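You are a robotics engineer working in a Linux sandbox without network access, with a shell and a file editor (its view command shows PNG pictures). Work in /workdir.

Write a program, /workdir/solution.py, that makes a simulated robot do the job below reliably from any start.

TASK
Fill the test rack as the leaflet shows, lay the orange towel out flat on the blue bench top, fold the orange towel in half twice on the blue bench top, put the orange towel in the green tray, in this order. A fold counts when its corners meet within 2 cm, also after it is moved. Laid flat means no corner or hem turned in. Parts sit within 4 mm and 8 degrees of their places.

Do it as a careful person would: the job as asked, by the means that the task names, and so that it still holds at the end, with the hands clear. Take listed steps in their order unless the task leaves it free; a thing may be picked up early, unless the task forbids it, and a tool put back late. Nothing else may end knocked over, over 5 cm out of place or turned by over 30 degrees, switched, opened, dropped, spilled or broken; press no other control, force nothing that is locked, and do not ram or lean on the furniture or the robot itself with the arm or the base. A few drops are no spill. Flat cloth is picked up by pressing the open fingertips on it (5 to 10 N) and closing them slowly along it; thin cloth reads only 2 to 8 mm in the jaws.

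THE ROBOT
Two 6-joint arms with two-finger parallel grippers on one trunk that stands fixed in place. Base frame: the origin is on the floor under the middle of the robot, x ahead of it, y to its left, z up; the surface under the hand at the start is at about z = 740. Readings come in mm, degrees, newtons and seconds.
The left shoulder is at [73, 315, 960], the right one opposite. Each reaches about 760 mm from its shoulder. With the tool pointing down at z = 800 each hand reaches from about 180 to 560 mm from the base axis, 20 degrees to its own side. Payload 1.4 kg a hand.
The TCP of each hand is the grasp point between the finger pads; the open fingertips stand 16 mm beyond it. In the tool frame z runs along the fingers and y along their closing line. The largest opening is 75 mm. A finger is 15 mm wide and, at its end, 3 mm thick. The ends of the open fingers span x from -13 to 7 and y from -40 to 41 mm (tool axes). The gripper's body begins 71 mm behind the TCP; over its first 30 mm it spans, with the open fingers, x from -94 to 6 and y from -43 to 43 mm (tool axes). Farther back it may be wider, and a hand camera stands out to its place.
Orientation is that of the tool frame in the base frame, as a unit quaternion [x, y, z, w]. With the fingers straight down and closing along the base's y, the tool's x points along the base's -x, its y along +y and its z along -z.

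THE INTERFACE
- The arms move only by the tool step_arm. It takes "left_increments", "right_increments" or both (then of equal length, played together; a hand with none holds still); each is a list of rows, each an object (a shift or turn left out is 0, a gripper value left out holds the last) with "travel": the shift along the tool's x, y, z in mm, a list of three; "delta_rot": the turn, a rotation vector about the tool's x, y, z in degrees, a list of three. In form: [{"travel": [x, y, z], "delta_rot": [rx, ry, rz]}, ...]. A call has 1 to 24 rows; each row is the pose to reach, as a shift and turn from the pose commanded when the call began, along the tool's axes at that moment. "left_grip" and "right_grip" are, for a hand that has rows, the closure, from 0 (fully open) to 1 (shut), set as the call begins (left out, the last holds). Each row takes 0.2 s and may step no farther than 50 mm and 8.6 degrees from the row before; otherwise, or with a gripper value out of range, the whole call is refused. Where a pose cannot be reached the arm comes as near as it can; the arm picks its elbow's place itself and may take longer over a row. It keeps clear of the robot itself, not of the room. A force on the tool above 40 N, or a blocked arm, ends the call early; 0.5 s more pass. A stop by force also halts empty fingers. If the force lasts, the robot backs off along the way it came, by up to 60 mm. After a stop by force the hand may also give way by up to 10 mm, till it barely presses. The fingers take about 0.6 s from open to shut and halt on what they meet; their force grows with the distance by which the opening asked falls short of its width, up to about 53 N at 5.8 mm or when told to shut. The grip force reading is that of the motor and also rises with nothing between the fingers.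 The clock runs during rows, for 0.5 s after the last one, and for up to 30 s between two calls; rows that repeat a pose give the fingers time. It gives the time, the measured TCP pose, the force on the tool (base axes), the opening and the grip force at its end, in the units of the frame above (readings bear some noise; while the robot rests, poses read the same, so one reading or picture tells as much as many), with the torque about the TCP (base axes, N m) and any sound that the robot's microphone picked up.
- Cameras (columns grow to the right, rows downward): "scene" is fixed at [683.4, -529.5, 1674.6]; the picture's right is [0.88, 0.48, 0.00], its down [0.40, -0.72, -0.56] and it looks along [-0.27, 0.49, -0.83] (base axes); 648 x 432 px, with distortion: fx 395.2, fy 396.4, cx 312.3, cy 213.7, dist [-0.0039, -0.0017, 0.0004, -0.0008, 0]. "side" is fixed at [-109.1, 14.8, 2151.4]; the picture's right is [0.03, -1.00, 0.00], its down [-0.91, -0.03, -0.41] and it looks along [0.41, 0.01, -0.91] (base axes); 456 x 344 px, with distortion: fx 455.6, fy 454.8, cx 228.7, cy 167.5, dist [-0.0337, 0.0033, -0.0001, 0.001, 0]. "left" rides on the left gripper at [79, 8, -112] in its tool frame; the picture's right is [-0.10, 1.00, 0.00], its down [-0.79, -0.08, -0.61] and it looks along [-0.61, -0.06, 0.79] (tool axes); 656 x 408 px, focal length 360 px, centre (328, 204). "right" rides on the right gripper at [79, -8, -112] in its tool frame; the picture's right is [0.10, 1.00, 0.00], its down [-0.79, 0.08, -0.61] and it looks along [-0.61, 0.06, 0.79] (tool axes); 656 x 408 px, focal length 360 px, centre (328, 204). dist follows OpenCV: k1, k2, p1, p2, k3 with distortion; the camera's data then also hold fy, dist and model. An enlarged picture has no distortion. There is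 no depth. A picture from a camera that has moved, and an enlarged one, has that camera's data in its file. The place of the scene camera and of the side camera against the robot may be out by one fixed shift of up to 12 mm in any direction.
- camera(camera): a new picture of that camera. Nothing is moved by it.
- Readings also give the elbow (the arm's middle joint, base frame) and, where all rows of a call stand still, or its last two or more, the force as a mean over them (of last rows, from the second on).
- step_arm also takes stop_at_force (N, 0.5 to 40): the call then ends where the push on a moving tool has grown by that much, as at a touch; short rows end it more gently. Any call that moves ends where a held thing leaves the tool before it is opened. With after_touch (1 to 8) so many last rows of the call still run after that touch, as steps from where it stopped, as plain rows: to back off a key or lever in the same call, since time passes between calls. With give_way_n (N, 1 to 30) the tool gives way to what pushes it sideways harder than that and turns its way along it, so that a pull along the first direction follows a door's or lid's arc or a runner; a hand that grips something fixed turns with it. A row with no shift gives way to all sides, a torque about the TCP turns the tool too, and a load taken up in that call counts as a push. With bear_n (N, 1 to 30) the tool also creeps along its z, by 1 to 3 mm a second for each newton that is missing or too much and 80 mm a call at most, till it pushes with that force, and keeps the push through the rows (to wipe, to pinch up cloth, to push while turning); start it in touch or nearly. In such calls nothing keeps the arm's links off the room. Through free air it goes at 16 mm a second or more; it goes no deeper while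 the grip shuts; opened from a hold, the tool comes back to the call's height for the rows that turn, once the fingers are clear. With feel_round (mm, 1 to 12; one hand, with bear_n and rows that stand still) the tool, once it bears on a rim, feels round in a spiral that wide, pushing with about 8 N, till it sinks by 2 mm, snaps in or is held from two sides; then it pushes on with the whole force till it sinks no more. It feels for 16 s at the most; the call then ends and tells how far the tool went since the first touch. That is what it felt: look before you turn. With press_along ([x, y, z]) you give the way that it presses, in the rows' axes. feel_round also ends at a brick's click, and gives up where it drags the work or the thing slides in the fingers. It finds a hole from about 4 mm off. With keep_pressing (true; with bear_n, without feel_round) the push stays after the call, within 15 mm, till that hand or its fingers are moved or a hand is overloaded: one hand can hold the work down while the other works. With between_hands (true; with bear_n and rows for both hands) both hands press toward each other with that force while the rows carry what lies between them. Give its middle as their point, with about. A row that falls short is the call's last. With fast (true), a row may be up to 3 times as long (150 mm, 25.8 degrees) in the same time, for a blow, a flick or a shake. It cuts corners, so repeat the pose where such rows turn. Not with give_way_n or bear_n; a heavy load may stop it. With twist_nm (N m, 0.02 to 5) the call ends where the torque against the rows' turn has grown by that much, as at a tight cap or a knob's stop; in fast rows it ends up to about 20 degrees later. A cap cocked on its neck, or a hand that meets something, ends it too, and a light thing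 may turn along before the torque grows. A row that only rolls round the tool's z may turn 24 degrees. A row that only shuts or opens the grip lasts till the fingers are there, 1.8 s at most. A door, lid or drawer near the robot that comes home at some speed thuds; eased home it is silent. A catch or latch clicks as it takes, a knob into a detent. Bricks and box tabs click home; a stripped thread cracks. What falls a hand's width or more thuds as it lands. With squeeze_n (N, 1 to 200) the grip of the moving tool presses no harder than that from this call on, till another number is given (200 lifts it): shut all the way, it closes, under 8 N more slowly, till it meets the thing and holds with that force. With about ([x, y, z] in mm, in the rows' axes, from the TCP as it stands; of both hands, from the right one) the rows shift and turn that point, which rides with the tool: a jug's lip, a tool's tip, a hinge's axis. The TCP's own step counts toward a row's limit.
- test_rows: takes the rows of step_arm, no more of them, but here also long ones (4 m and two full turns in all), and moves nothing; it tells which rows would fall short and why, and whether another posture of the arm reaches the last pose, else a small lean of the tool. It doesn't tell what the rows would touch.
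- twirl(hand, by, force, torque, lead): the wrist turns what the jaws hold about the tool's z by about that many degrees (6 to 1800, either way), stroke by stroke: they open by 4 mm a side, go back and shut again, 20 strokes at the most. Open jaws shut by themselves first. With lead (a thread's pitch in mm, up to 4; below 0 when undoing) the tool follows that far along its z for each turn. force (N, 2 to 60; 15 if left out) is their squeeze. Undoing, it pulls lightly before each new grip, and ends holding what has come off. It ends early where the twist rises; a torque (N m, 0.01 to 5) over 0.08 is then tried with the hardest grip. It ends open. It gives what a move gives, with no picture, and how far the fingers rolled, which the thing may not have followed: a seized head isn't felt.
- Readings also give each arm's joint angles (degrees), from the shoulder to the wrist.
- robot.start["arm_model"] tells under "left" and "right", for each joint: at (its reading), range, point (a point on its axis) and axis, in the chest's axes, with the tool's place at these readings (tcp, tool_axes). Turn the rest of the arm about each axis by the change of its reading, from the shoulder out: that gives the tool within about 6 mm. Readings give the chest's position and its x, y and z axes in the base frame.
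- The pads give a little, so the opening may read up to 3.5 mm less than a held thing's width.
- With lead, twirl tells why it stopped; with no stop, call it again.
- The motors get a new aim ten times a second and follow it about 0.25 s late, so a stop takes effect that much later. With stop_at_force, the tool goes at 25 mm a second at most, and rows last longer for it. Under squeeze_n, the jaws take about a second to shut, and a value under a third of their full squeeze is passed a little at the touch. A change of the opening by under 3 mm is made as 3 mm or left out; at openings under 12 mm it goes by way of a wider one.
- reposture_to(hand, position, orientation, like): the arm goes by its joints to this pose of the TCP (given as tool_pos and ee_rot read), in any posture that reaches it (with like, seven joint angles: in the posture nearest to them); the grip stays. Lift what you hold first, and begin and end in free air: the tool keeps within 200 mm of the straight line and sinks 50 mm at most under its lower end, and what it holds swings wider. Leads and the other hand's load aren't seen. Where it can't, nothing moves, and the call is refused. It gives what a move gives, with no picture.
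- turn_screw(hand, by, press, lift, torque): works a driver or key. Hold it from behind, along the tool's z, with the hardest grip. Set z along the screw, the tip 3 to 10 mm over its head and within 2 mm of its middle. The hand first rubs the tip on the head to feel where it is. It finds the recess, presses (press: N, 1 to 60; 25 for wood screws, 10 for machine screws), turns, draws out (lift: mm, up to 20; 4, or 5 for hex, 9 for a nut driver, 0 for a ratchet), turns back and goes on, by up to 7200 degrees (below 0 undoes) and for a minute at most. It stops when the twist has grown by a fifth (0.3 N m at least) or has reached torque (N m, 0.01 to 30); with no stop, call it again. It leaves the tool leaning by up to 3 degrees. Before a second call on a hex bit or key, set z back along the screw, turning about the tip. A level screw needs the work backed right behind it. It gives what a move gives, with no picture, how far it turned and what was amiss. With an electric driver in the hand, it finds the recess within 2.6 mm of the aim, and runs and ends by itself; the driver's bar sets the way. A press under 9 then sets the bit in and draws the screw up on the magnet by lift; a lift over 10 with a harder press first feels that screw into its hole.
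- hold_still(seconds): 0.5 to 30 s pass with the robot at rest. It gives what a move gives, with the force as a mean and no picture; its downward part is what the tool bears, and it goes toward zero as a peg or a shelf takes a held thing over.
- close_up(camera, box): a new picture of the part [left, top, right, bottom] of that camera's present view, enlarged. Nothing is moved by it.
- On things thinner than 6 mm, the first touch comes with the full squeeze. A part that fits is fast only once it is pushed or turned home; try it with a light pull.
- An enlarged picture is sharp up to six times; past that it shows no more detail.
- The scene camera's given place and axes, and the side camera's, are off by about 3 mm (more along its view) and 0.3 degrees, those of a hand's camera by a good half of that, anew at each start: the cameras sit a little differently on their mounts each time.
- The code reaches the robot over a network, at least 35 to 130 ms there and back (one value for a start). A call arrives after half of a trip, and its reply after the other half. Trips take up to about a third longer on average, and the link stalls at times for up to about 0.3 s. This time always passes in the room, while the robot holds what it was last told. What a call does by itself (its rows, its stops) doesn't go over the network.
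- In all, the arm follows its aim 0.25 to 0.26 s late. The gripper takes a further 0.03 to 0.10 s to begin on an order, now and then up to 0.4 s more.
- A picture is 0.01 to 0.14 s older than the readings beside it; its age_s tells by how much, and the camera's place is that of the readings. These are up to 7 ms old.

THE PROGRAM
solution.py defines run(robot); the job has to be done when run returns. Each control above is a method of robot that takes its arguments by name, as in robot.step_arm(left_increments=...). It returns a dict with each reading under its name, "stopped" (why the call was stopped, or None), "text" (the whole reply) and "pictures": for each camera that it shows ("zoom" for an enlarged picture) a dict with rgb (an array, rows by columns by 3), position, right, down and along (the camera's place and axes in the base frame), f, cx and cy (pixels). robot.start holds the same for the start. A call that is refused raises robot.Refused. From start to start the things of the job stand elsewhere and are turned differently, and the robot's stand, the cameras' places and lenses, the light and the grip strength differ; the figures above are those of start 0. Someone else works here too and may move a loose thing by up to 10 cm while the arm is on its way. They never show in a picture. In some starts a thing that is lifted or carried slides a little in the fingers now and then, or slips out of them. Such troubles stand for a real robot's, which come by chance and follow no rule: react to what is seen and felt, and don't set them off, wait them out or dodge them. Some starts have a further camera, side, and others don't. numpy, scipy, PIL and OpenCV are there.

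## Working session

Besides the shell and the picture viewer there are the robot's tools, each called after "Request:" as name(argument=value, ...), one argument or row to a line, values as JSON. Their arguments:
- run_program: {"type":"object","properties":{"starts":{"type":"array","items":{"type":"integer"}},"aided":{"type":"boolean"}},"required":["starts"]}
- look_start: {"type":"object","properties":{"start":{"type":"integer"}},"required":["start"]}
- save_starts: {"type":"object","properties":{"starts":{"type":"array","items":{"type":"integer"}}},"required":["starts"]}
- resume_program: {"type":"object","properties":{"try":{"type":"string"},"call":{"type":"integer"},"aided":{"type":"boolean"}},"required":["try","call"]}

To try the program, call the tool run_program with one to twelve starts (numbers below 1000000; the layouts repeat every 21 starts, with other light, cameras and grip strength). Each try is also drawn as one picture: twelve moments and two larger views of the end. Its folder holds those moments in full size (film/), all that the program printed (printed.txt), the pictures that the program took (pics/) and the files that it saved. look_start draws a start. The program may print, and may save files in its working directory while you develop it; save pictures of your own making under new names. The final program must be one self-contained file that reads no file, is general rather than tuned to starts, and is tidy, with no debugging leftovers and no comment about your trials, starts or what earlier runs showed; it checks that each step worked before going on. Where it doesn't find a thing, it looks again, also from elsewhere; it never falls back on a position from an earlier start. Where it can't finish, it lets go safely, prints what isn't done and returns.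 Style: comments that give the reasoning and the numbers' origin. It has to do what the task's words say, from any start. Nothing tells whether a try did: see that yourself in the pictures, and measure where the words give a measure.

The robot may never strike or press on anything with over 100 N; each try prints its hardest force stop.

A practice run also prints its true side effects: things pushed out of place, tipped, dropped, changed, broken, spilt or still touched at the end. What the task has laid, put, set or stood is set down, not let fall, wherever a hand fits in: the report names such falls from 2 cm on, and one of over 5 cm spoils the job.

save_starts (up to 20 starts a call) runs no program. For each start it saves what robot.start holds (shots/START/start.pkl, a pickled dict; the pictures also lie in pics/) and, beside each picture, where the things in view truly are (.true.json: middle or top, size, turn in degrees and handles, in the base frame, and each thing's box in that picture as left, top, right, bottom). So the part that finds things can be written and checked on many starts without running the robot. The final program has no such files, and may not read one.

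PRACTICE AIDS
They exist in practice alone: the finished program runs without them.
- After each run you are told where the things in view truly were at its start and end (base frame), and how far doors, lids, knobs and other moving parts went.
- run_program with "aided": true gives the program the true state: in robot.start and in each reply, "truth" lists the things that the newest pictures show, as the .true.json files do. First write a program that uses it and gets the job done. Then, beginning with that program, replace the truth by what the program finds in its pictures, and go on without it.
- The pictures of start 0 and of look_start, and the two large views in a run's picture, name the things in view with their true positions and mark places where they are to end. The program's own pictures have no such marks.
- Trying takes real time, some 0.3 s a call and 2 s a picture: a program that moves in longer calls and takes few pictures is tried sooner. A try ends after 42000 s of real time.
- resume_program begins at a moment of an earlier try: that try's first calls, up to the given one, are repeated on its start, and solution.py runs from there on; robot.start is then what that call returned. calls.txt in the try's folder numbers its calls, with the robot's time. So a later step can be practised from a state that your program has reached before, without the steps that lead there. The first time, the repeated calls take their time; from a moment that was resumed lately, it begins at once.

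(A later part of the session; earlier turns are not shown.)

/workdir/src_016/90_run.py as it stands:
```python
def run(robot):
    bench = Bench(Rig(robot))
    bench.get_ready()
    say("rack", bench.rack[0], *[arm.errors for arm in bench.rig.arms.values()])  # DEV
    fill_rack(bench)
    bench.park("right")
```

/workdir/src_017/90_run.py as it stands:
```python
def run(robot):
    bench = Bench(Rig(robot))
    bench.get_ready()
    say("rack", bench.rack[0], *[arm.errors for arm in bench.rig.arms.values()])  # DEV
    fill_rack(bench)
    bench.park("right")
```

```bash
cd /workdir && ls && ls src exp tools && wc -l src/*.py && cat build.sh
```

```text
__pycache__
build.sh
exp
pics
runs
shots
solution.py
src
src_016
src_017
start0
tools
v
exp:
base.py
dev.py
e1.py
e2.py
e3.py
e4.py
lab.py
rackfit.py
t1.py
t2.py
t3.py
t4.py
t5.py
t6.py
tw.py
x1.py
x2.py
x3.py
x4.py
x5.py

src:
00_head.py
10_vision.py
20_motion.py
30_calibrate.py
40_items.py
50_bench.py
60_rack.py
70_cloth.py
80_towel.py
85_fold.py
90_run.py

tools:
a1.py
a10.py
a11.py
a2.py
a3.py
a4.py
a5.py
a6.py
a7.py
a8.py
a9.py
b1.py
b2.py
b3.py
b4.py
b5.py
b6.py
b7.py
b8.py
b9.py
c1.py
c10.py
c11.py
c2.py
c3.py
c4.py
c5.py
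c6.py
c7.py
c8.py
c9.py
d1.py
d2.py
d3.py
d4.py
d5.py
d6.py
d7.py
d8.py
dry.py
e1.py
e2.py
e3.py
f1.py
f2.py
f3.py
fake.py
g1.py
g2.py
g3.py
g4.py
g5.py
h1.py
h2.py
lg.py
lm.py
mont.py
rp.py
t_rack.py
u.py
   171 src/00_head.py
   257 src/10_vision.py
   284 src/20_motion.py
    66 src/30_calibrate.py
   149 src/40_items.py
   355 src/50_bench.py
   279 src/60_rack.py
   390 src/70_cloth.py
   256 src/80_towel.py
   156 src/85_fold.py
    64 src/90_run.py
  2427 total
#!/bin/bash
# build.sh [exp files...] : dev build; build.sh final : final program
cd /workdir
if [ "$1" = final ]; then cat src/*.py | grep -v '# DEV$' > solution.py
else (cat src/*.py | sed 's/^def run(robot)/def main(robot)/'; cat exp/dev.py "$@") > solution.py; fi
python3 -m py_compile solution.py && wc -l solution.py
```

```bash
cd /workdir && cat src/70_cloth.py
```

```text
# ---------------------------------------------------------- seeing the towel

TOWEL = np.array([275.0, 395.0])    # its sides and its thickness, measured in pictures
LAYER = 5.0
FINE = 2.0
PLAN = grid((120, 960), (-640, 860), FINE)


def fine_cell_of(points):
    index = np.rint((points - PLAN[0, 0]) / FINE).astype(int)
    return tuple(np.clip(index, 0, np.array(PLAN.shape[:2]) - 1).T)


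def rectangle_round(cells):
    """The pose of the smallest rectangle round some cells, with y along the
    longer side and pointing left, and the rectangle's sides."""
    middle, sides, yaw = cv2.minAreaRect(np.float32(cells))
    yaw = wrap(yaw + (90 if sides[0] > sides[1] else 0), 180)
    return (flat(middle), rot_z(yaw)), np.sort(sides) + FINE / 2


def box_corners(pose, sides):
    """Near left, far left, far right and near right."""
    return placed(pose, flat(sides / 2 * [(-1, 1), (1, 1), (1, -1), (-1, -1)], 0))[:, :2]


class Outline:
    """The towel as seen from above: what a picture shows orange and none
    shows bare, on a map at half the height of so many layers."""

    def __init__(self, bench, layers=1):
        self.z = BENCH_Z + layers * LAYER / 2
        self.orange, self.bare, self.lines = np.zeros((3,) + PLAN.shape[:2], bool)
        self.on_top = ndimage.binary_erosion(bench.top)[cell_of(PLAN)]
        self.cells = self.border = np.zeros((0, 2))
        self.sure = np.zeros(0, bool)   # which points of the border have bare ground beside them

    def add(self, picture, in_the_open=False):
        """Take in a picture.  `in_the_open` says that nothing stands between
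        its camera and the towel, so that shadows count as bare too."""
        note("outline")  # DEV
        points = flat(PLAN, self.z)
        pixels, seen = picture.project(points), picture.sees(points)
        orange = seen & (sample(picture.colours["orange"], pixels) > 0.5)
        self.orange |= orange
        # A hem that lies on the cloth is 8 to 15 % darker than its surroundings, the weave 3 % at most.
        light = cv2.GaussianBlur(np.log(sample(picture.smooth[..., 0], pixels) + 4), (0, 0), 0.8)
        darker = cv2.morphologyEx(light, cv2.MORPH_BLACKHAT, cv2.getStructuringElement(cv2.MORPH_ELLIPSE, (9, 9)))
        self.lines |= (darker > 0.06) & ndimage.binary_erosion(ndimage.binary_closing(orange, iterations=2), iterations=3)
        bare = ~orange if in_the_open else sample(picture.colours["bench"] + picture.colours["green"], pixels) > 0.5
        self.bare |= seen & bare
        mask = ndimage.binary_closing(self.orange & ~self.bare & self.on_top, iterations=2)
        mask = ndimage.binary_fill_holes(largest_patch(ndimage.binary_opening(mask)))
        if mask.sum() > 100:
            border = max(cv2.findContours(np.uint8(mask), cv2.RETR_EXTERNAL, cv2.CHAIN_APPROX_NONE)[0], key=len)
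            border = tuple(border[:, 0, ::-1].T)
            self.cells, self.border = PLAN[mask], PLAN[border]
            disc = np.float32(norm(grid((-30, 31), (-30, 31), FINE)) <= 30)
            self.covered = cv2.filter2D(np.float32(mask), -1, disc / disc.sum())[border]
            self.sure = ndimage.binary_dilation((self.bare | ~self.on_top) & ~mask, iterations=6)[border]
        return self

    @property
    def share(self):
        """The share of the flat towel's area that it covers."""
        return len(self.cells) * FINE ** 2 / TOWEL.prod()

    def tips(self):
        """The points at which the outline comes to a tip, the sharpest first.
        At a true corner a quarter of the ground within 30 mm is covered."""
        covered = np.where(self.sure, self.covered, 1)
        return [self.border[k] for k in np.argsort(covered) if covered[k] < 0.4
                and k == np.where(norm(self.border - self.border[k]) < 25, covered, 1).argmin()]

    def tip(self, near):
        """The tip nearest a point, and the direction of its bisector into the towel."""
        tip = min(self.tips(), key=lambda tip: norm(tip - near), default=None)
        if tip is None or norm(tip - near) > 110:
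            raise Trouble("the towel's corner is not where it was")
        inward = unit(self.cells[norm(self.cells - tip) < 45].mean(0) - tip)
        close = self.border[norm(self.border - tip) < 10]
        return close[close @ inward < (close @ inward).min() + FINE].mean(0), inward

    def hem_share(self, start, end, slack):
        """On what share of the way from one point to another a hem shows.  It
        may be bowed, and pass the second point by `slack`."""
        edges = self.lines.copy()
        edges[fine_cell_of(self.border)] = True
        edges = ndimage.binary_dilation(edges, iterations=2)
        along, across = np.linspace(0.08, 0.8, 50)[:, None], unit(end - start)[::-1] * [1, -1]
        return max(edges[fine_cell_of(start + along * (end - start + miss * across)
                                      + 4 * along * (1 - along) * bow * across)].mean()
                   for miss in np.arange(-slack, slack + 1, 5) for bow in range(-24, 25, 4))

    def rectangle(self):
        return rectangle_round(self.border)

    def corners(self):
        """Its near left, far left, far right and near right tip."""
        return np.array([self.tip(corner)[0] for corner in box_corners(*self.rectangle())])


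def see_towel(bench, hands, layers=1):
    """The towel's outline, from the fixed cameras and from as many views of
    these hands as it takes to have seen all of it from near, with bare ground
    all round it, except where the other hand holds it."""
    rig, outline, close = bench.rig, Outline(bench, layers), np.zeros(PLAN.shape[:2], bool)
    for camera in rig.fixed:
        outline.add(rig.look(camera))
    used = {hand: np.zeros(len(viewpoints(hand)[0])) for hand in hands}
    searched = flat(CELLS[::12, ::12][bench.top[::12, ::12]])
    for _ in range(5):
        if len(outline.border):
            wanted = ~outline.sure | ~close[fine_cell_of(outline.border)]
            for hand in set(SIDE) - set(hands):
                wanted &= norm(outline.border - rig.arms[hand].goal[0][:2]) > 150
            if wanted.mean() < 0.08:
                break
            points, weights = flat(outline.border[::8]), np.where(wanted[::8], 1, 0.1)
        else:
            points, weights = searched, np.ones(len(searched))
        scores = {hand: bench.views(hand, points, 560, 45) @ weights / (1 + used[hand]) / (
            1 + norm(viewpoints(hand)[0] - rig.arms[hand].goal[0]) / 2000) for hand in hands}
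        for hand in sorted(hands, key=lambda hand: -scores[hand].max()):
            if OTHER[hand] in hands:
                bench.park(OTHER[hand])
            best = bench.go_to_view(hand, scores[hand])
            if best is not None:
                used[hand] += norm(viewpoints(hand)[0] - viewpoints(hand)[0][best]) < 100
                picture = rig.look(hand)
                outline.add(picture)
                close |= picture.sees(flat(PLAN))
                break
    if not len(outline.border):
        raise Trouble("the towel is not to be seen")
    bench.towel[:] = False
    bench.towel[cell_of(outline.cells)] = True
    return outline


def look_over(bench, layers=1):
    """The outline of the towel that lies free; both hands end parked."""
    outline = see_towel(bench, list(SIDE), layers)
    for hand in SIDE:
        bench.park(hand)
    return outline


def see_tray(bench):
    """Measure where the tray stands.  What shows green, or towel, both at the
    height of its foot and at that of its rim is its ground plan."""
    bench.park("left")
    around = box_corners(bench.tray[0], 2 * TRAY_HALF + 50)
    for points in (around, CELLS[::12, ::12][(bench.top & (CELLS[..., 1] < 100))[::12, ::12]]):
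        for picture in bench.scan("right", flat(np.repeat(points, 3, axis=0)), 700, 40, 3):
            note("tray")  # DEV
            green, orange = (np.array([sample(picture.colours[colour], picture.project(flat(PLAN, z)))
                                       for z in (BENCH_Z + 1, TRAY_TOP - 1)]) for colour in ("green", "orange"))
            plan = ((green + orange).min(0) > 0.5) & picture.sees(flat(PLAN))
            labels = ndimage.label(ndimage.binary_opening(ndimage.binary_fill_holes(plan), iterations=6))[0]
            greens = labels[(labels > 0) & (green[1] > 0.5)]
            if len(greens):
                pose, sides = rectangle_round(PLAN[labels == np.bincount(greens).argmax()])
                say("tray", pose[0], heading(pose[1][:, 0]), sides)  # DEV
                if (abs(sides - 2 * TRAY_HALF) < 14).all():
                    bench.tray = pose, TRAY_HALF, 10
                    return pose
    raise Trouble("the tray is not to be seen")


# -------------------------------------------------------- handling the towel

PRESS = 7.5         # the middle of the brief's 5 to 10 N
FINGER_END = np.array([2.0, 0, 16])


def touching(spot, axes):
    """The pose at which the fingertips are at a spot."""
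    return spot - axes @ FINGER_END, axes


def fingertips_of(pose):
    return placed(pose, FINGER_END)


def give(hand, pose, force):
    """How far the soft arm must be sent past a contact to press with a force.
    It yields 1 mm for each newton at 325 mm from its shoulder."""
    return force * max(norm(pose[0][:2] - shoulder(hand)[:2]) / 325, 0.9) ** 2


def yaw_of(pose):
    return heading(np.cross(pose[1][:, 1], UP))


def leaning(bench, hand, pose):
    """The pose, leaned along the arm (or, failing that, also turned in line with it)
    by as little as brings it within reach and keeps the hand's body off the leaflet."""
    spot = fingertips_of(pose)
    out, gap = unit(flat(spot - shoulder(hand), 0)), min(12, bench.leaflet_distance(spot) - 15)
    for turned in np.linspace(0, wrap(heading(out) - yaw_of(pose)), 21):
        for lean in sorted(range(-30, 91, 2), key=abs):
            leaned = touching(spot, turn(lean * np.cross(out, UP)) @ rot_z(turned) @ pose[1])
            if (bench.rig.arms[hand].reaches(leaned, 1)
                    and bench.leaflet_distance(placed(leaned, hand_points(0))).min() > gap):
                return leaned
    raise Trouble(f"the {hand} hand can't reach {spot.round()}")


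def carry(bench, *stations, step=40.0, **options):
    """Take one hand, or both in step, through stations: poses by hand."""
    last = {hand: bench.rig.arms[hand].goal for hand in stations[0]}
    paths = {hand: [pose] for hand, pose in last.items()}
    for station in stations:
        count = max(len(line(last[hand], station[hand], step)) for hand in last)
        for hand, path in paths.items():
            path += [leaning(bench, hand, blend(last[hand], station[hand], (k + 1) / count)) for k in range(count)]
        last = station
    bench.rig.play({hand: eased(path)[1:] for hand, path in paths.items()}, **options)


def plan_touch(bench, hand, spot, yaw, opening, drag=0):
    """The pose with both fingertips on a spot, from which they can be moved on by `drag`,
    whose yaw is nearest the one wanted and which leans least; None if there is none."""
    arm = bench.rig.arms[hand]
    choices = itertools.product(yaw + np.arange(-180, 180, 10), (0, 8, 16, 24, 32, 40, -10))
    out = heading(spot - shoulder(hand))
    for turned, lean in sorted(choices, key=lambda c: abs(wrap(c[0] - yaw)) + abs(c[1])
                               + 0.05 * abs(wrap(c[0] - out))):
        pose = touching(spot, tool_axes(turned, lean))
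        touches = pose, shifted(pose, drag)
        needed = [shifted(touch, -give(hand, touch, PRESS) * UP) for touch in touches] + [look_from(pose)]
        if (all(arm.reaches(end, 2) for end in needed) and bench.room(hand, look_from(pose)) > 5
                and all(bench.room(hand, touch, opening) > 5 for touch in touches)):
            return pose
    return None


def look_from(pose):
    """From here the camera sees 50 mm all round the spot, past the open fingers."""
    return shifted(pose, -100 * pose[1][:, 2])


def look_at_spot(bench, hand, pose, layers=1):
    """The towel's outline as a hand sees it from just before it touches.  What
    is left of the hand's errors is then the same in the look and the touch."""
    bench.travel(hand, look_from(pose), MAX_OPENING)
    return Outline(bench, layers).add(bench.rig.look(hand), in_the_open=True)


def press(bench, poses, force, **options):
    """Bring the fingertips down on their spots.  Where they meet something
    much sooner or later than expected, the aim is set right."""
    rig, depths = bench.rig, {hand: give(hand, pose, force) for hand, pose in poses.items()}
    carry(bench, {hand: shifted(pose, 20 * UP) for hand, pose in poses.items()},
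          {hand: shifted(pose, -depths[hand] * UP) for hand, pose in poses.items()}, step=15, free=False, **options)
    for _ in range(2):
        past = {hand: rig.arms[hand].pose[0][2] - rig.arms[hand].goal[0][2] for hand in poses}
        errors = {hand: past[hand] - np.clip(past[hand], depths[hand], 1.4 * depths[hand]) for hand in poses}
        say("  press", [(hand, round(float(past[hand]), 1), round(depths[hand]), rig.arms[hand].force) for hand in poses])  # DEV
        if all(abs(errors[hand]) < 0.25 * depths[hand] for hand in poses):
            break
        carry(bench, {hand: shifted(rig.arms[hand].goal, errors[hand] * UP) for hand in poses}, free=False)


def pinch(bench, poses, opening, force=PRESS):
    """Press the fingertips on the towel and close them; returns the hands that caught it."""
    rig = bench.rig
    press(bench, poses, force, **{f"{hand}_grip": 1 - opening / MAX_OPENING for hand in poses})
    rig.grip(poses, 0, 6, squeeze_n=45)
    say("  closed", [(hand, rig.arms[hand].width, rig.reply[hand + "_gripper_force"]) for hand in poses])  # DEV
    missed = [hand for hand in poses if not holds_cloth(rig.arms[hand])]
    if missed:
        rig.grip(missed, opening)
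    for _ in range(2):
        with contextlib.suppress(Trouble):      # the robot stops if the cloth slips out
            carry(bench, {hand: shifted(pose, 15 * UP) for hand, pose in poses.items()}, step=15, free=False)
            break
    return [hand for hand in poses if hand not in missed and holds_cloth(rig.arms[hand])]


def holds_cloth(arm):
    return 1.7 < arm.width < 30     # the brief: cloth reads 2 mm or more


def check_pinch(rig, hands):
    for hand in hands:
        if not holds_cloth(rig.arms[hand]):
            raise Trouble(f"the {hand} hand does not hold the towel")


def pinch_corner(bench, hand, outline, near, turned=0, tries=((34, 56), (42, 56), (42, 72))):
    """Pinch the towel's corner that lies near a point, trying pairs of inset and opening.  Closing
    across the bisector folds the tip into the jaws, so that no flap hangs beside them."""
    arm = bench.rig.arms[hand]
    for inset, opening in tries:
        for looks in range(4):
            near, inward = outline.tip(near)
            pose = plan_touch(bench, hand, flat(near + inset * inward, BENCH_Z + LAYER), heading(inward) + turned, opening)
            if pose is None:
                raise Trouble(f"the {hand} hand can't get at the towel's corner")
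            if looks and norm(look_from(pose)[0] - arm.goal[0]) < 40 and norm(turn_of(pose[1] @ arm.goal[1].T)) < 45:
                break
            outline = look_at_spot(bench, hand, pose)
        note("pinch", hand=hand, tip=near, inward=inward, pose=pose, opening=opening)  # DEV
        own = norm(np.array(tw()["own_corners"])[:, :2] - near)  # DEV
        caught = pinch(bench, {hand: pose}, opening)
        say("pinch", hand, "corner", own.argmin(), round(own.min()), "inset", inset, "open", opening, "in", round(heading(inward)), "yaw", round(yaw_of(pose)), "lean", round(np.degrees(np.arccos(min(1, -pose[1][2, 2])))), "w", arm.width, bool(caught))  # DEV
        if caught:
            return
    raise Trouble(f"the {hand} hand does not catch the towel's corner")


def tighten(bench, longest):
    """Move the hands apart until the cloth between them holds them back;
    returns the gap between their fingertips."""
    arms = bench.rig.arms
    while True:
        sent, gap = (np.subtract(*(fingertips_of(getattr(arm, name)) for arm in arms.values())) for name in ("goal", "pose"))
        say("  tighten", round(norm(sent)), round(norm(gap)))  # DEV
        if norm(sent) - norm(gap) > 14 or norm(gap) > longest:
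            return norm(gap)
        carry(bench, {hand: shifted(arm.goal, 12 * SIDE[hand] * unit(sent)) for hand, arm in arms.items()}, free=False)
        check_pinch(bench.rig, SIDE)


def behind(pose, way, back, height):
    """The pose moved back against the way, with its fingertips at a height."""
    return touching(flat(fingertips_of(pose) - back * way, BENCH_Z + height), pose[1])


def hang(bench, ends, way, length, run, step=40.0):
    """Lift the towel, which reaches `length` below the hands, clear of the
    bench, at the place from where it will be drawn along `way` to the `ends`."""
    start = {hand: behind(pose, way, run, length + 30) for hand, pose in ends.items()}
    risen = {hand: blend(bench.rig.arms[hand].goal, pose, 0.3) for hand, pose in start.items()}
    carry(bench, {hand: behind(pose, way, 0, length) for hand, pose in risen.items()}, start, step=step, free=False)
    check_pinch(bench.rig, ends)


def draw_out(bench, ends, way, length, run):
    """Lower the hanging towel and draw it along `way`, so that it trails behind
    the hands.  They sink slowly at first: slack would let the hem turn under."""
    def station(pose, part):
        low = fingertips_of(pose)[2] - BENCH_Z
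        return behind(pose, way, (run - 30) * (1 - part), length - (length - low) * part * (0.35 + 0.65 * part))

    snap("hang")  # DEV
    parts = np.linspace(0, 1, int(np.hypot(run, length) / 22))
    carry(bench, *({hand: station(pose, part) for hand, pose in ends.items()} for part in parts), step=30, free=False)
    check_pinch(bench.rig, ends)
    snap("laid")  # DEV


def let_go(bench, hands, opening=MAX_OPENING):
    """Open the jaws and draw the fingers back along themselves."""
    rig = bench.rig
    rig.grip(hands, opening, 2, squeeze_n=200)
    back = {hand: shifted(rig.arms[hand].goal, -45 * rig.arms[hand].goal[1][:, 2]) for hand in hands}
    carry(bench, back, {hand: shifted(pose, 50 * UP) for hand, pose in back.items()}, step=25, free=False)


def put_down(bench, place):
    """After trouble: lay down what the hands still hold, about the work place,
    and park them.  Returns the spots at which they were."""
    rig = bench.rig
    for hand, arm in rig.arms.items():
        if arm.astray:
            with contextlib.suppress(Trouble):
                rig.jump(hand, shifted(arm.pose, 10 * UP))
    ends = {}
    for hand, arm in rig.arms.items():
        spot = fingertips_of(arm.goal)
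        if holds_cloth(arm) and spot[2] > BENCH_Z + 60:
            ends[hand] = held_at(np.clip(spot, place - [60, 170, 0], place + [80, 250, 0]), 30, yaw_of(arm.goal))
    if ends:
        with contextlib.suppress(Trouble):
            carry(bench, {hand: (at_height(pose[0], rig.arms[hand].goal[0][2]), pose[1]) for hand, pose in ends.items()},
                  ends, step=30, free=False)
    spots = [fingertips_of(arm.goal) for arm in rig.arms.values()]
    for hand, arm in rig.arms.items():
        with contextlib.suppress(Trouble):
            rig.grip([hand], MAX_OPENING, 2, squeeze_n=200)
            carry(bench, {hand: (at_height(arm.goal[0], max(arm.goal[0][2], BENCH_Z + 130)), arm.goal[1])}, free=False)
    for hand in SIDE:
        with contextlib.suppress(Trouble):
            bench.travel(hand, PARKED[hand])
    return spots
```

```bash
cd /workdir && cat src/80_towel.py
```

```text
# ---------------------------------------------------------- spreading it out

X, Y = np.eye(3)[:2]
TIME_LIMIT = 2400.0     # three times what the job takes if nothing goes wrong
THICK = 6.5     # one layer reads up to 5.5 mm in the jaws, two 7 or more


def in_time(bench):
    return bench.rig.reply["time"] < TIME_LIMIT and not late()


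def work_place(bench):
    """The middle of a free patch of the bench that both hands reach well."""
    reach = np.max([norm(CELLS + TOWEL / 2 * [1, SIDE[hand]] - shoulder(hand)[:2]) for hand in SIDE], 0)
    score = -0.1 * reach - np.maximum(reach - 635, 0)                   # 635 takes 36 degrees of lean
    score[CELLS[..., 0] - TOWEL[0] / 2 < CHEST[1, 0] + 95] = -np.inf    # room for the hands' cameras
    points = flat(CELLS, BENCH_Z + 10)
    # The hands need most room beside the tall things.
    for distance, wanted in ((CELL * ndimage.distance_transform_edt(bench.top), 35), (bench.leaflet_distance(points), 70),
                             (bench.tray_distance(points), 25), (box_distance(placed(inverse(bench.rack), points), RACK_BOX), 60)):
        gap = ndimage.minimum_filter(distance, np.int32(TOWEL / CELL) + 1)
        score += np.minimum(gap, wanted) + 20 * np.minimum(gap, 10)
    return flat(CELLS.reshape(-1, 2)[score.argmax()])


def held_at(point, height, yaw):
    return touching(flat(point, BENCH_Z + height), tool_axes(yaw))


def abreast(middle, gap, height, yaw):
    """Poses of both hands beside a point; the yaw is that of the right one."""
    return {hand: held_at(middle + side * gap / 2 * Y, height, -side * yaw) for hand, side in SIDE.items()}


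def near_any(point, places):
    return any(norm(point - place[:2]) < 75 for place in places)


def take_tip(bench, outline, worn):
    """Pinch one layer at a tip of the heap with the left hand, and say whether
    that worked.  Tips at which it has failed before come last."""
    def reached(tip):
        tip, inward = outline.tip(tip)
        return plan_touch(bench, "left", flat(tip + 34 * inward, BENCH_Z + LAYER), heading(inward), 56) is not None

    tips = list(itertools.islice(filter(reached, outline.tips()), 3))
    for tip in sorted(tips, key=lambda tip: (near_any(tip, worn), tip[0] - tip[1])):
        with contextlib.suppress(Trouble):
            for tries in (((34, 56), (42, 56), (42, 72)), ((30, 44), (30, 50))):    # narrower jaws catch less
                pinch_corner(bench, "left", outline, tip, tries=tries)
                if bench.rig.arms["left"].width < THICK:
                    return True
                let_go(bench, ["left"])
    return False


def take_anywhere(bench, outline, worn):
    """Pinch the heap near one of its ends, its top layer alone if that can be
    done; returns the hand that holds it."""
    spots = [spot for spot in outline.cells[::40] if norm(outline.border - spot).min() > 22]
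    spots.sort(key=lambda spot: 100 * near_any(spot, worn) - norm(spot - outline.cells.mean(0)))
    for hand in SIDE:
        bench.park(OTHER[hand])
        poses = (plan_touch(bench, hand, flat(spot, BENCH_Z + 2 * LAYER), heading(spot - shoulder(hand)[:2]), 66)
                 for spot in spots if norm(spot - shoulder(hand)[:2]) < 600)
        for opening, pose in zip((44, 54, 66), itertools.islice(filter(None, poses), 0, None, 4)):
            bench.travel(hand, look_from(pose), MAX_OPENING)
            if pinch(bench, {hand: pose}, opening):
                return hand
    raise Trouble("neither hand gets hold of the towel")


def open_up(bench, place, outline, worn):
    """Take hold of the two corners of a long side.

    Hung by one corner, its lowest point is the opposite one.  Stretched between
    the two, it hangs in two flaps that end in the other corners."""
    left, right = bench.rig.arms.values()
    bench.park("right")
    by_tip = take_tip(bench, outline, worn)
    if not by_tip and take_anywhere(bench, outline, worn) == "right":
        ends = {"right": held_at(place, 40, 30)}
        hang(bench, ends, Y, 300, 110)
        draw_out(bench, ends, Y, 300, 110)
        raise Trouble("the towel lay beyond the left hand's reach")
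    length = norm(TOWEL) - 25 if by_tip else TOWEL[1] - 25
    beyond = 110 + 0.4 * max(place[1] - 75, 0)      # how far right it starts, for the right hand to reach its end
    ends = {"left": held_at(place + [-20, length - beyond, 0], 25, -30)}
    hang(bench, ends, Y, length, length + 30)
    draw_out(bench, ends, Y, length, length + 30)
    if not by_tip:
        raise Trouble("no corner of the towel lay free")
    outline = see_towel(bench, ["right"])
    distances = norm(outline.border - fingertips_of(left.pose)[:2])
    say("cone", round(distances.max()))  # DEV
    if distances.max() < 300:
        raise Trouble("the towel has not unfolded as it hung")
    pinch_corner(bench, "right", outline, outline.border[distances.argmax()])
    gap = norm(fingertips_of(left.goal) - fingertips_of(right.goal))
    middle = place + [TOWEL[0] / 2 - 20, 35, 0]
    hang(bench, abreast(middle, max(gap - 20, 260), 25, 60), X, 225, 270)
    gap = tighten(bench, norm(TOWEL) - 45)
    draw_out(bench, abreast(middle, gap, 25, 60), X, 225, 270)
    let_go(bench, ["right"])
    # Only the upper flap's corner will do; the upper flap would hang over the other's hem.
    outline, held = see_towel(bench, ["right"]), fingertips_of(left.pose)[:2]
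    tips = [tip for tip in outline.tips() if tip[0] < held[0] - 70 and abs(norm(tip - held) - TOWEL[1] + 45) < 70]
    shares = [outline.hem_share(tip, held, 50) for tip in tips]
    say("tips", [(np.int32(tip).tolist(), round(norm(tip - held)), round(float(outline.hem_share(tip, held, 50)), 2)) for tip in outline.tips()])  # DEV
    if max(shares, default=0) < 0.75:
        raise Trouble("the hem that lies open ends at neither hand")
    pinch_corner(bench, "right", outline, tips[np.argmax(shares)])
    if right.width > THICK:
        raise Trouble("the right hand has caught both flaps")


def open_hem(outline, last_way):
    """The left and right corner of the best long hem that lies open across the
    robot's front, and the way from the towel to it; None if there is none.
    The hem that was held last still has its pleats, so the other one is better."""
    best = np.inf, None
    for right, left in itertools.permutations(outline.tips()[:6], 2):
        short = TOWEL[1] - norm(left - right)
        if left[1] - right[1] > 250 and -25 < short < 45 and outline.hem_share(left, right, 0) > 0.85:
            way = X * np.sign((left + right)[0] / 2 - outline.cells[:, 0].mean())
            creases = sum((norm(PLAN[outline.lines] - corner) < 70).sum() for corner in (left, right))
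            cost = abs(short) + 0.1 * creases + 40 * (way @ last_way > 0)
            say("  hem", left, right, round(short), creases, round(cost))  # DEV
            if cost < best[0]:
                best = cost, ({"left": left, "right": right}, way)
    return best[1]


def take_hem(bench, outline, corners, way):
    for hand in SIDE:
        pinch_corner(bench, hand, outline, corners[hand], 180 * (way[0] > 0))
        if outline.share < 0.7 and bench.rig.arms[hand].width > THICK:
            raise Trouble(f"the {hand} hand has caught more than a corner")


def lay_flat(bench, place, way):
    """Lay the towel by the corners of a long side, which end up ahead on the
    way.  Let go 40 mm up, they open out as they sink; lower, their pleats stay."""
    middle, length, yaw = place + (TOWEL[0] / 2 - 35) * way, TOWEL[0] - 25, -45 * way[0]
    hang(bench, abreast(middle, TOWEL[1] - 115, 40, yaw), way, length, length + 40)
    gap = tighten(bench, TOWEL[1] - 20)
    say("lay", round(gap))  # DEV
    draw_out(bench, abreast(middle, gap + 4, 40, yaw), way, length, length + 40)
    let_go(bench, list(SIDE), 60)


def smooth_hem(bench, outline, corners, goals):
    """Press a hand on each of a long hem's corners and slide them to their
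    goals, as far as these are within reach.  Unlike a pinch, it leaves no pleat."""
    rig, poses, drags = bench.rig, {}, {}
    inset, first, last = DEV["smooth"]  # DEV
    for hand, near, goal in zip(SIDE, corners, goals):
        view = outline
        for looks in range(2):
            near, inward = view.tip(near)
            spot = flat(near + inset * inward, BENCH_Z + LAYER)
            yaw = heading(spot - shoulder(hand))
            yaw += wrap(heading(inward) - yaw, 180) if first else 0
            for part in (1, 0.6, 0.3):
                drags[hand] = flat(part * (goal - near), 0)
                poses[hand] = plan_touch(bench, hand, spot, yaw, last, drags[hand])
                if poses[hand] is not None:
                    break
            else:
                raise Trouble(f"the {hand} hand can't get at the towel's corner")
            if not looks:
                view = look_at_spot(bench, hand, poses[hand])
    before = np.array(tw()["own_corners"])  # DEV
    press(bench, poses, PRESS, **{f"{hand}_grip": 1 - first / MAX_OPENING for hand in SIDE})
    start = {hand: arm.pose[0] for hand, arm in rig.arms.items()}  # DEV
    carry(bench, {hand: shifted(arm.goal, drags[hand]) for hand, arm in rig.arms.items()}, step=10, free=False,
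          **{f"{hand}_grip": 1 - last / MAX_OPENING for hand in SIDE})
    say("drag", [(hand, drags[hand][:2], arm.pose[0] - start[hand], arm.force) for hand, arm in rig.arms.items()])  # DEV
    carry(bench, {hand: shifted(arm.pose, 60 * UP) for hand, arm in rig.arms.items()}, step=30, free=False)
    snap("smoothed")  # DEV
    say("  moved", np.int32(np.array(tw()["own_corners"]) - before)[:, :2].tolist())  # DEV


def smooth(bench, place, outline):
    """Pull the ridges out of a towel that lies open: by the far hem, then the near one.
    Each corner is sent some 15 mm too far, since the soft arms trail as they drag."""
    corners = outline.corners()
    sides = outline.rectangle()[0][0][1] + (TOWEL[1] / 2 + 15) * np.array([1, -1])
    far = max(place[0] + TOWEL[0] / 2 + 20, corners[1:3, 0].max() + 15)
    near = max(far - TOWEL[0] - 35, place[0] - TOWEL[0] / 2 - 25)
    for x, hem in ((far, corners[[1, 2]]), (near, corners[[0, 3]])):
        smooth_hem(bench, outline, hem, np.stack([[x, x], sides], 1))


def shortfalls(outline):
    """By how much the left, far, right and near side are shorter than the
    towel's; all of their length if it has not four corners."""
    with contextlib.suppress(Trouble):
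        corners = outline.corners()
        say("sides", round(outline.share, 3), np.tile(TOWEL, 2) - norm(corners - np.roll(corners, -1, axis=0)))  # DEV
        return np.tile(TOWEL, 2) - norm(corners - np.roll(corners, -1, axis=0))
    return np.tile(TOWEL, 2)


def lies_open(outline):
    """Whether no more than ridges seem to keep it from lying flat."""
    short = shortfalls(outline)
    return outline.share > 0.75 and short.min() > -20 and short.max() < 125


def lies_flat(outline, lenient=True):
    """Whether it covers its full area and all four sides have their full
    length, short of what low waves and the rounding of the tips take."""
    share, short = (0.95, [22, 32]) if lenient else (0.975, [16, 20])
    return outline.share > share and (abs(shortfalls(outline)) < np.tile(short, 2)).all()


def spread_towel(bench, place, outline):
    """Lay the towel out until it lies flat; returns its outline.  A lay that nearly
    worked is smoothed, or repeated by a hem; otherwise it starts again from a corner."""
    way, worn, hems_left, smoothings_left = 0 * X, [], 0, 1
    while in_time(bench):
        before = outline.share
        smoothing = smoothings_left and lies_open(outline)
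        hem = open_hem(outline, way) if hems_left and not smoothing else None
        DEV["smooth"] = R.choice([(22, 0, 0), (42, 36, 66)])  # DEV
        say(f"SMOOTH {DEV['smooth']}" if smoothing else "REFINE" if hem else "OPEN", hem[1] if hem else "")  # DEV
        try:
            if smoothing:
                smoothings_left -= 1
                smooth(bench, place, outline)
            else:
                smoothings_left = 2
                if hem:
                    way, hems_left = hem[1], hems_left - 1
                    take_hem(bench, outline, *hem)
                else:
                    way, hems_left = 0 * X, 3
                    open_up(bench, place, outline, worn)
                    way, hems_left = -X, 2
                lay_flat(bench, place, way)
                worn = []
        except Trouble as trouble:
            print(f"Trying again: {trouble}.")
            say("TROUBLE", trouble)  # DEV
            worn = put_down(bench, place)
        outline = look_over(bench)
        report(bench, outline, "flat")  # DEV
        if smoothing and outline.share < before + 0.015:
            smoothings_left = 0
        if hem and outline.share < 0.7:
            hems_left = 0
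        if lies_flat(outline, lenient=not smoothings_left):
            return outline
    raise Trouble("the towel does not come to lie flat")
```

```bash
cd /workdir && cat src/85_fold.py src/90_run.py
```

```text
# ------------------------------------------------------------------ folding

def steady_poses(bench, hand, *stations, tilt=0.0):
    """Poses for the spot and yaw of a pinch and of the stations after it, all with the
    same least lean that reaches them: a change of lean on the way would twist the towel.
    A tilt takes the hand to its right."""
    arm = bench.rig.arms[hand]
    for lean in range(0, 45, 2):
        poses = [touching(spot, rot_z(yaw) @ rot_x(tilt) @ tool_axes(0, lean)) for spot, yaw in stations]
        needed = poses + [shifted(poses[0], -give(hand, poses[0], PRESS) * UP), look_from(poses[0])]
        if all(arm.reaches(pose, 1.5) for pose in needed):
            return poses
    raise Trouble(f"the {hand} hand can't reach the towel where it lies")


def check_unmoved(shift):
    if norm(shift) > 25:
        raise Trouble("the towel is not where it was seen")


def hem_spot(outline, first, second):
    """The spot 22 mm inside the middle of a short hem, which may be bowed, and the yaw
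    that faces the towel.  The hem's corners are near two points, given clockwise.
    The upper layer has the shorter way as it is laid, so it gets 3 mm less."""
    first, second = outline.tip(first)[0], outline.tip(second)[0]
    along, middle = unit(second - first), (first + second) / 2 - [DEV["shift"], 0]
    inward = along[::-1] * [1, -1]
    hem = outline.border[norm(outline.border - middle) < 60]
    if not len(hem):
        raise Trouble("the towel's hem is not straight")
    hem = hem[abs((hem - middle) @ along).argmin()]
    say("hem", first, second, "bow", round((hem - middle) @ inward), "true", np.int32(tw()["own_corners"]).tolist())  # DEV
    return flat(middle + ((hem - middle) @ inward + 22) * inward, BENCH_Z + LAYER), heading(inward)


def fold_lengthwise(bench, place, outline):
    """Lift the flat towel by the middles of its short hems and lay it down with the fold
    ahead.  Its own weight brings the corners together.  The strip is laid far enough to
    the left for the left hand to reach its right end."""
    spots, poses, ends = {}, {}, {}
    for hand, corners in zip(SIDE, outline.corners().reshape(2, 2, 2)):
        view = look_at_spot(bench, hand, *steady_poses(bench, hand, hem_spot(outline, *corners)))
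        spots[hand] = hem_spot(view, *corners)
        check_unmoved(spots[hand][0] - hem_spot(outline, *corners)[0])
    gap = norm(spots["left"][0] - spots["right"][0]) + 4
    for hand, side in SIDE.items():
        end = flat([place[0] + 20, max(place[1], 95) + side * gap / 2], BENCH_Z + 20)
        poses[hand], ends[hand] = steady_poses(bench, hand, spots[hand], (end, -90 * side))
    if len(pinch(bench, poses, 56)) < 2:
        raise Trouble("the hands do not catch the towel's hems")
    hang(bench, ends, X, 135, 190, step=20)
    draw_out(bench, ends, X, 135, 190)
    let_go(bench, list(SIDE), 56)
    return look_over(bench, 2)


def arch(start, end, parts):
    """Stations of the left hand on a half ellipse, 120 mm high.  That is lower than the
    half strip is long, so the other half is never lifted."""
    return [{"left": shifted(blend(start, end, (1 - np.cos(angle)) / 2), 120 * np.sin(angle) * UP)}
            for angle in np.pi * parts]


def fold_across(bench, place, outline):
    """Turn the strip's right end over onto its left end, like a page.

    The hand stays upright, so the end arrives rolled back under the fingers.  Brushed
    open, its corners lie 93 mm beyond them and 43 mm to their side (measured in pictures)."""
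    rig = bench.rig
    lying, _, _, seen = flat(outline.corners(), BENCH_Z + 2 * LAYER)
    yaw = heading(lying - seen) - 90
    across, along, _ = rot_z(yaw).T
    view = look_at_spot(bench, "left", *steady_poses(bench, "left", (seen + 10 * (across + along), yaw)), 3)
    turning = flat(view.tip(seen[:2])[0], BENCH_Z + 2 * LAYER)
    check_unmoved(turning - seen)
    say("turning", seen[:2], turning[:2], "true", np.int32(tw()["own_corners"]).tolist())  # DEV
    to_end = 43 * across - 93 * along + 35 * UP
    # The pleat in the jaws draws the strip along by about 15 mm.
    start, end = steady_poses(bench, "left", (turning + 48 * across + 34 * along, yaw), (lying - 15 * along + to_end, yaw))
    if not pinch(bench, {"left": start}, 56, 9) or rig.arms["left"].width < THICK - 0.5:
        raise Trouble("the left hand does not catch both layers")
    carry(bench, *arch(start, end, np.linspace(0.05, 0.6, 11)), step=30, free=False)
    # Turned a little, the camera sees where the lying end has got to.
    top = rig.arms["left"].goal
    carry(bench, {"left": touching(fingertips_of(top), rot_z(20) @ top[1])}, free=False)
    before = lying  # DEV
    lying = flat(Outline(bench, 3).add(rig.look("left"), in_the_open=True).tip(lying[:2])[0], BENCH_Z + 2 * LAYER)
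    note("top")  # DEV
    say("lying", before[:2], lying[:2], "true", np.int32(tw()["own_corners"]).tolist())  # DEV
    end = touching(lying + to_end, end[1])
    carry(bench, *arch(start, end, np.linspace(0.6, 1, 9)), step=30, free=False)
    check_pinch(rig, ["left"])
    say("tip", fingertips_of(rig.arms["left"].pose) - fingertips_of(end), rig.arms["left"].width)  # DEV
    rig.grip(["left"], MAX_OPENING, 2, squeeze_n=200)
    carry(bench, {"left": shifted(end, 35 * UP)}, free=False)
    snap("hook")  # DEV
    # The four layers are 24 mm high, the rolled end 40 to 48 mm.
    brush = shifted(end, 20 * across)
    carry(bench, {"left": behind(brush, along, 48, 80)}, free=False, left_grip=1)
    carry(bench, *({"left": behind(brush, along, back, height)} for back, height in (
        (45, 30), (-25, 32), (-55, 60), (-55, 140))), step=15, free=False)
    DEV["lying"] = lying  # DEV
    return look_over(bench, 4)


def move_packet(bench, place, outline):
    """Take the packet by its second fold and lay it down in the tray, with that fold leading.

    The hand tilts so that one finger is on the packet and the other on the bench, 8 mm
    beyond it: that catches all layers.  It grips 20 mm off the middle towards the open
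    side, where the layers could otherwise slide apart."""
    tray, tilt, opening = see_tray(bench), 20, 60
    box, way = outline.rectangle()[0], -tray[1][:, 1]

    def spot_in(view):
        local = placed(inverse(box), flat(view.border))
        fold = local[abs(local[:, 0] + 20) < 12, 1].min(initial=0)
        return placed(box, [-20, fold - 8, 0] + opening / 2 * rot_x(tilt)[:, 1]), heading(box[1][:, 0])

    spot = spot_in(look_at_spot(bench, "right", *steady_poses(bench, "right", spot_in(outline), tilt=tilt), 4))
    check_unmoved(spot[0] - spot_in(outline)[0])
    say("nose", spot_in(outline)[0], spot[0])  # DEV
    start, end = steady_poses(bench, "right", spot, (placed(tray, [-20, -75, 34]), heading(tray[1][:, 0])), tilt=tilt)
    if not pinch(bench, {"right": start}, opening):
        raise Trouble("the right hand does not catch the folded towel")
    DEV["mid"] = tray[0] + [0, 100, 60]  # DEV
    # It is peeled off the bench, not dragged, so that the layers stay as they lie.
    carry(bench, *({"right": behind(start, -box[1][:, 1], back, height)} for back, height in ((60, 130), (110, 230))),
          {"right": behind(end, way, 270, 225)}, step=25, free=False)
    draw_out(bench, {"right": end}, way, 195, 270)
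    let_go(bench, ["right"], 45)
    see_tray(bench)
    return look_over(bench, 6)


def has_shape(outline, sides, slack):
    """Whether the towel fills a rectangle with about these sides that lies across the robot's front."""
    box, seen = outline.rectangle()
    return ((abs(seen - sides) < slack).all() and abs(heading(box[1][:, 0])) < 25
            and outline.share * TOWEL.prod() > 0.84 * seen.prod())


def is_strip(bench, outline):
    """The fold is round and the strip comes to lie bowed, which makes it wider than half the towel."""
    return has_shape(outline, [155, 402], [15, 15])


def is_packet(bench, outline):
    return has_shape(outline, [156, 208], [18, 18]) and bench.tray_distance(flat(outline.cells)).min() > 20


def is_in_tray(bench, outline):
    inside = abs(placed(inverse(bench.tray[0]), flat(outline.border))[:, :2]) < TRAY_HALF
    return has_shape(outline, [156, 208], [20, 20]) and inside.all()


# ------------------------------------------------------------------ the job

# Each step with its check; a step starts from the towel's outline and returns the new one.
TOWEL_STEPS = [("laying the towel flat", spread_towel, lambda bench, outline: lies_flat(outline)),
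               ("the first fold", fold_lengthwise, is_strip),
               ("the second fold", fold_across, is_packet),
               ("putting the towel in the tray", move_packet, is_in_tray)]


def do_towel(bench, undone):
    """Go through the towel's steps.  One that fails is repeated if the towel still
    lies as it did before; otherwise the towel is laid out anew."""
    see_tray(bench)
    place, outline = work_place(bench), look_over(bench)
    say("place", place)  # DEV
    done = repeats = 0
    while done < len(TOWEL_STEPS):
        undone[:] = [name for name, _, _ in TOWEL_STEPS[done:]]
        if not in_time(bench):
            raise Trouble("the time is up")
        name, step, check = TOWEL_STEPS[done]
        DEV.update(mid=place + 60 * UP, shift=R.choice([2, 5, 8]))  # DEV
        say("STEP", name, DEV["shift"])  # DEV
        try:
            outline = step(bench, place, outline)
            report_step(bench, outline, done, place)  # DEV
            if not check(bench, outline):
                raise Trouble(f"{name} has not worked")
            done, repeats = done + 1, 0
        except Trouble as trouble:
            print(f"Trying again: {trouble}.")
            say("TROUBLE", trouble)  # DEV
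            put_down(bench, place)
            outline, repeats = look_over(bench, 2 ** max(done - 1, 0)), repeats + 1
            if done and (repeats > 3 or not TOWEL_STEPS[done - 1][2](bench, outline)):
                done = repeats = 0
    undone.clear()


def run(robot):
    bench, undone = Bench(Rig(robot)), ["filling the rack"] + [name for name, _, _ in TOWEL_STEPS]
    DEV.update(rig=bench.rig, t0=time.time(), bench=bench)  # DEV
    try:
        bench.get_ready()
        say("rack", bench.rack[0], *[arm.errors for arm in bench.rig.arms.values()])  # DEV
        fill_rack(bench)
        undone.pop(0)
        keep("racked")  # DEV
        do_towel(bench, undone)
        undone.append("checking the rack")
        bench.review_rack()
        if len(bench.racked) < len(STEPS):
            fill_rack(bench)
        undone.clear()
    except Trouble as trouble:
        print(f"Giving up: {trouble}.  Not done: {', '.join(undone)}.")
        say("GIVE UP", trouble)  # DEV
        with contextlib.suppress(Trouble):
            free_hands(bench)
    for hand in SIDE:
        with contextlib.suppress(Trouble):
            bench.park(hand)
    say("END", undone)  # DEV
    return bench  # DEV
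```

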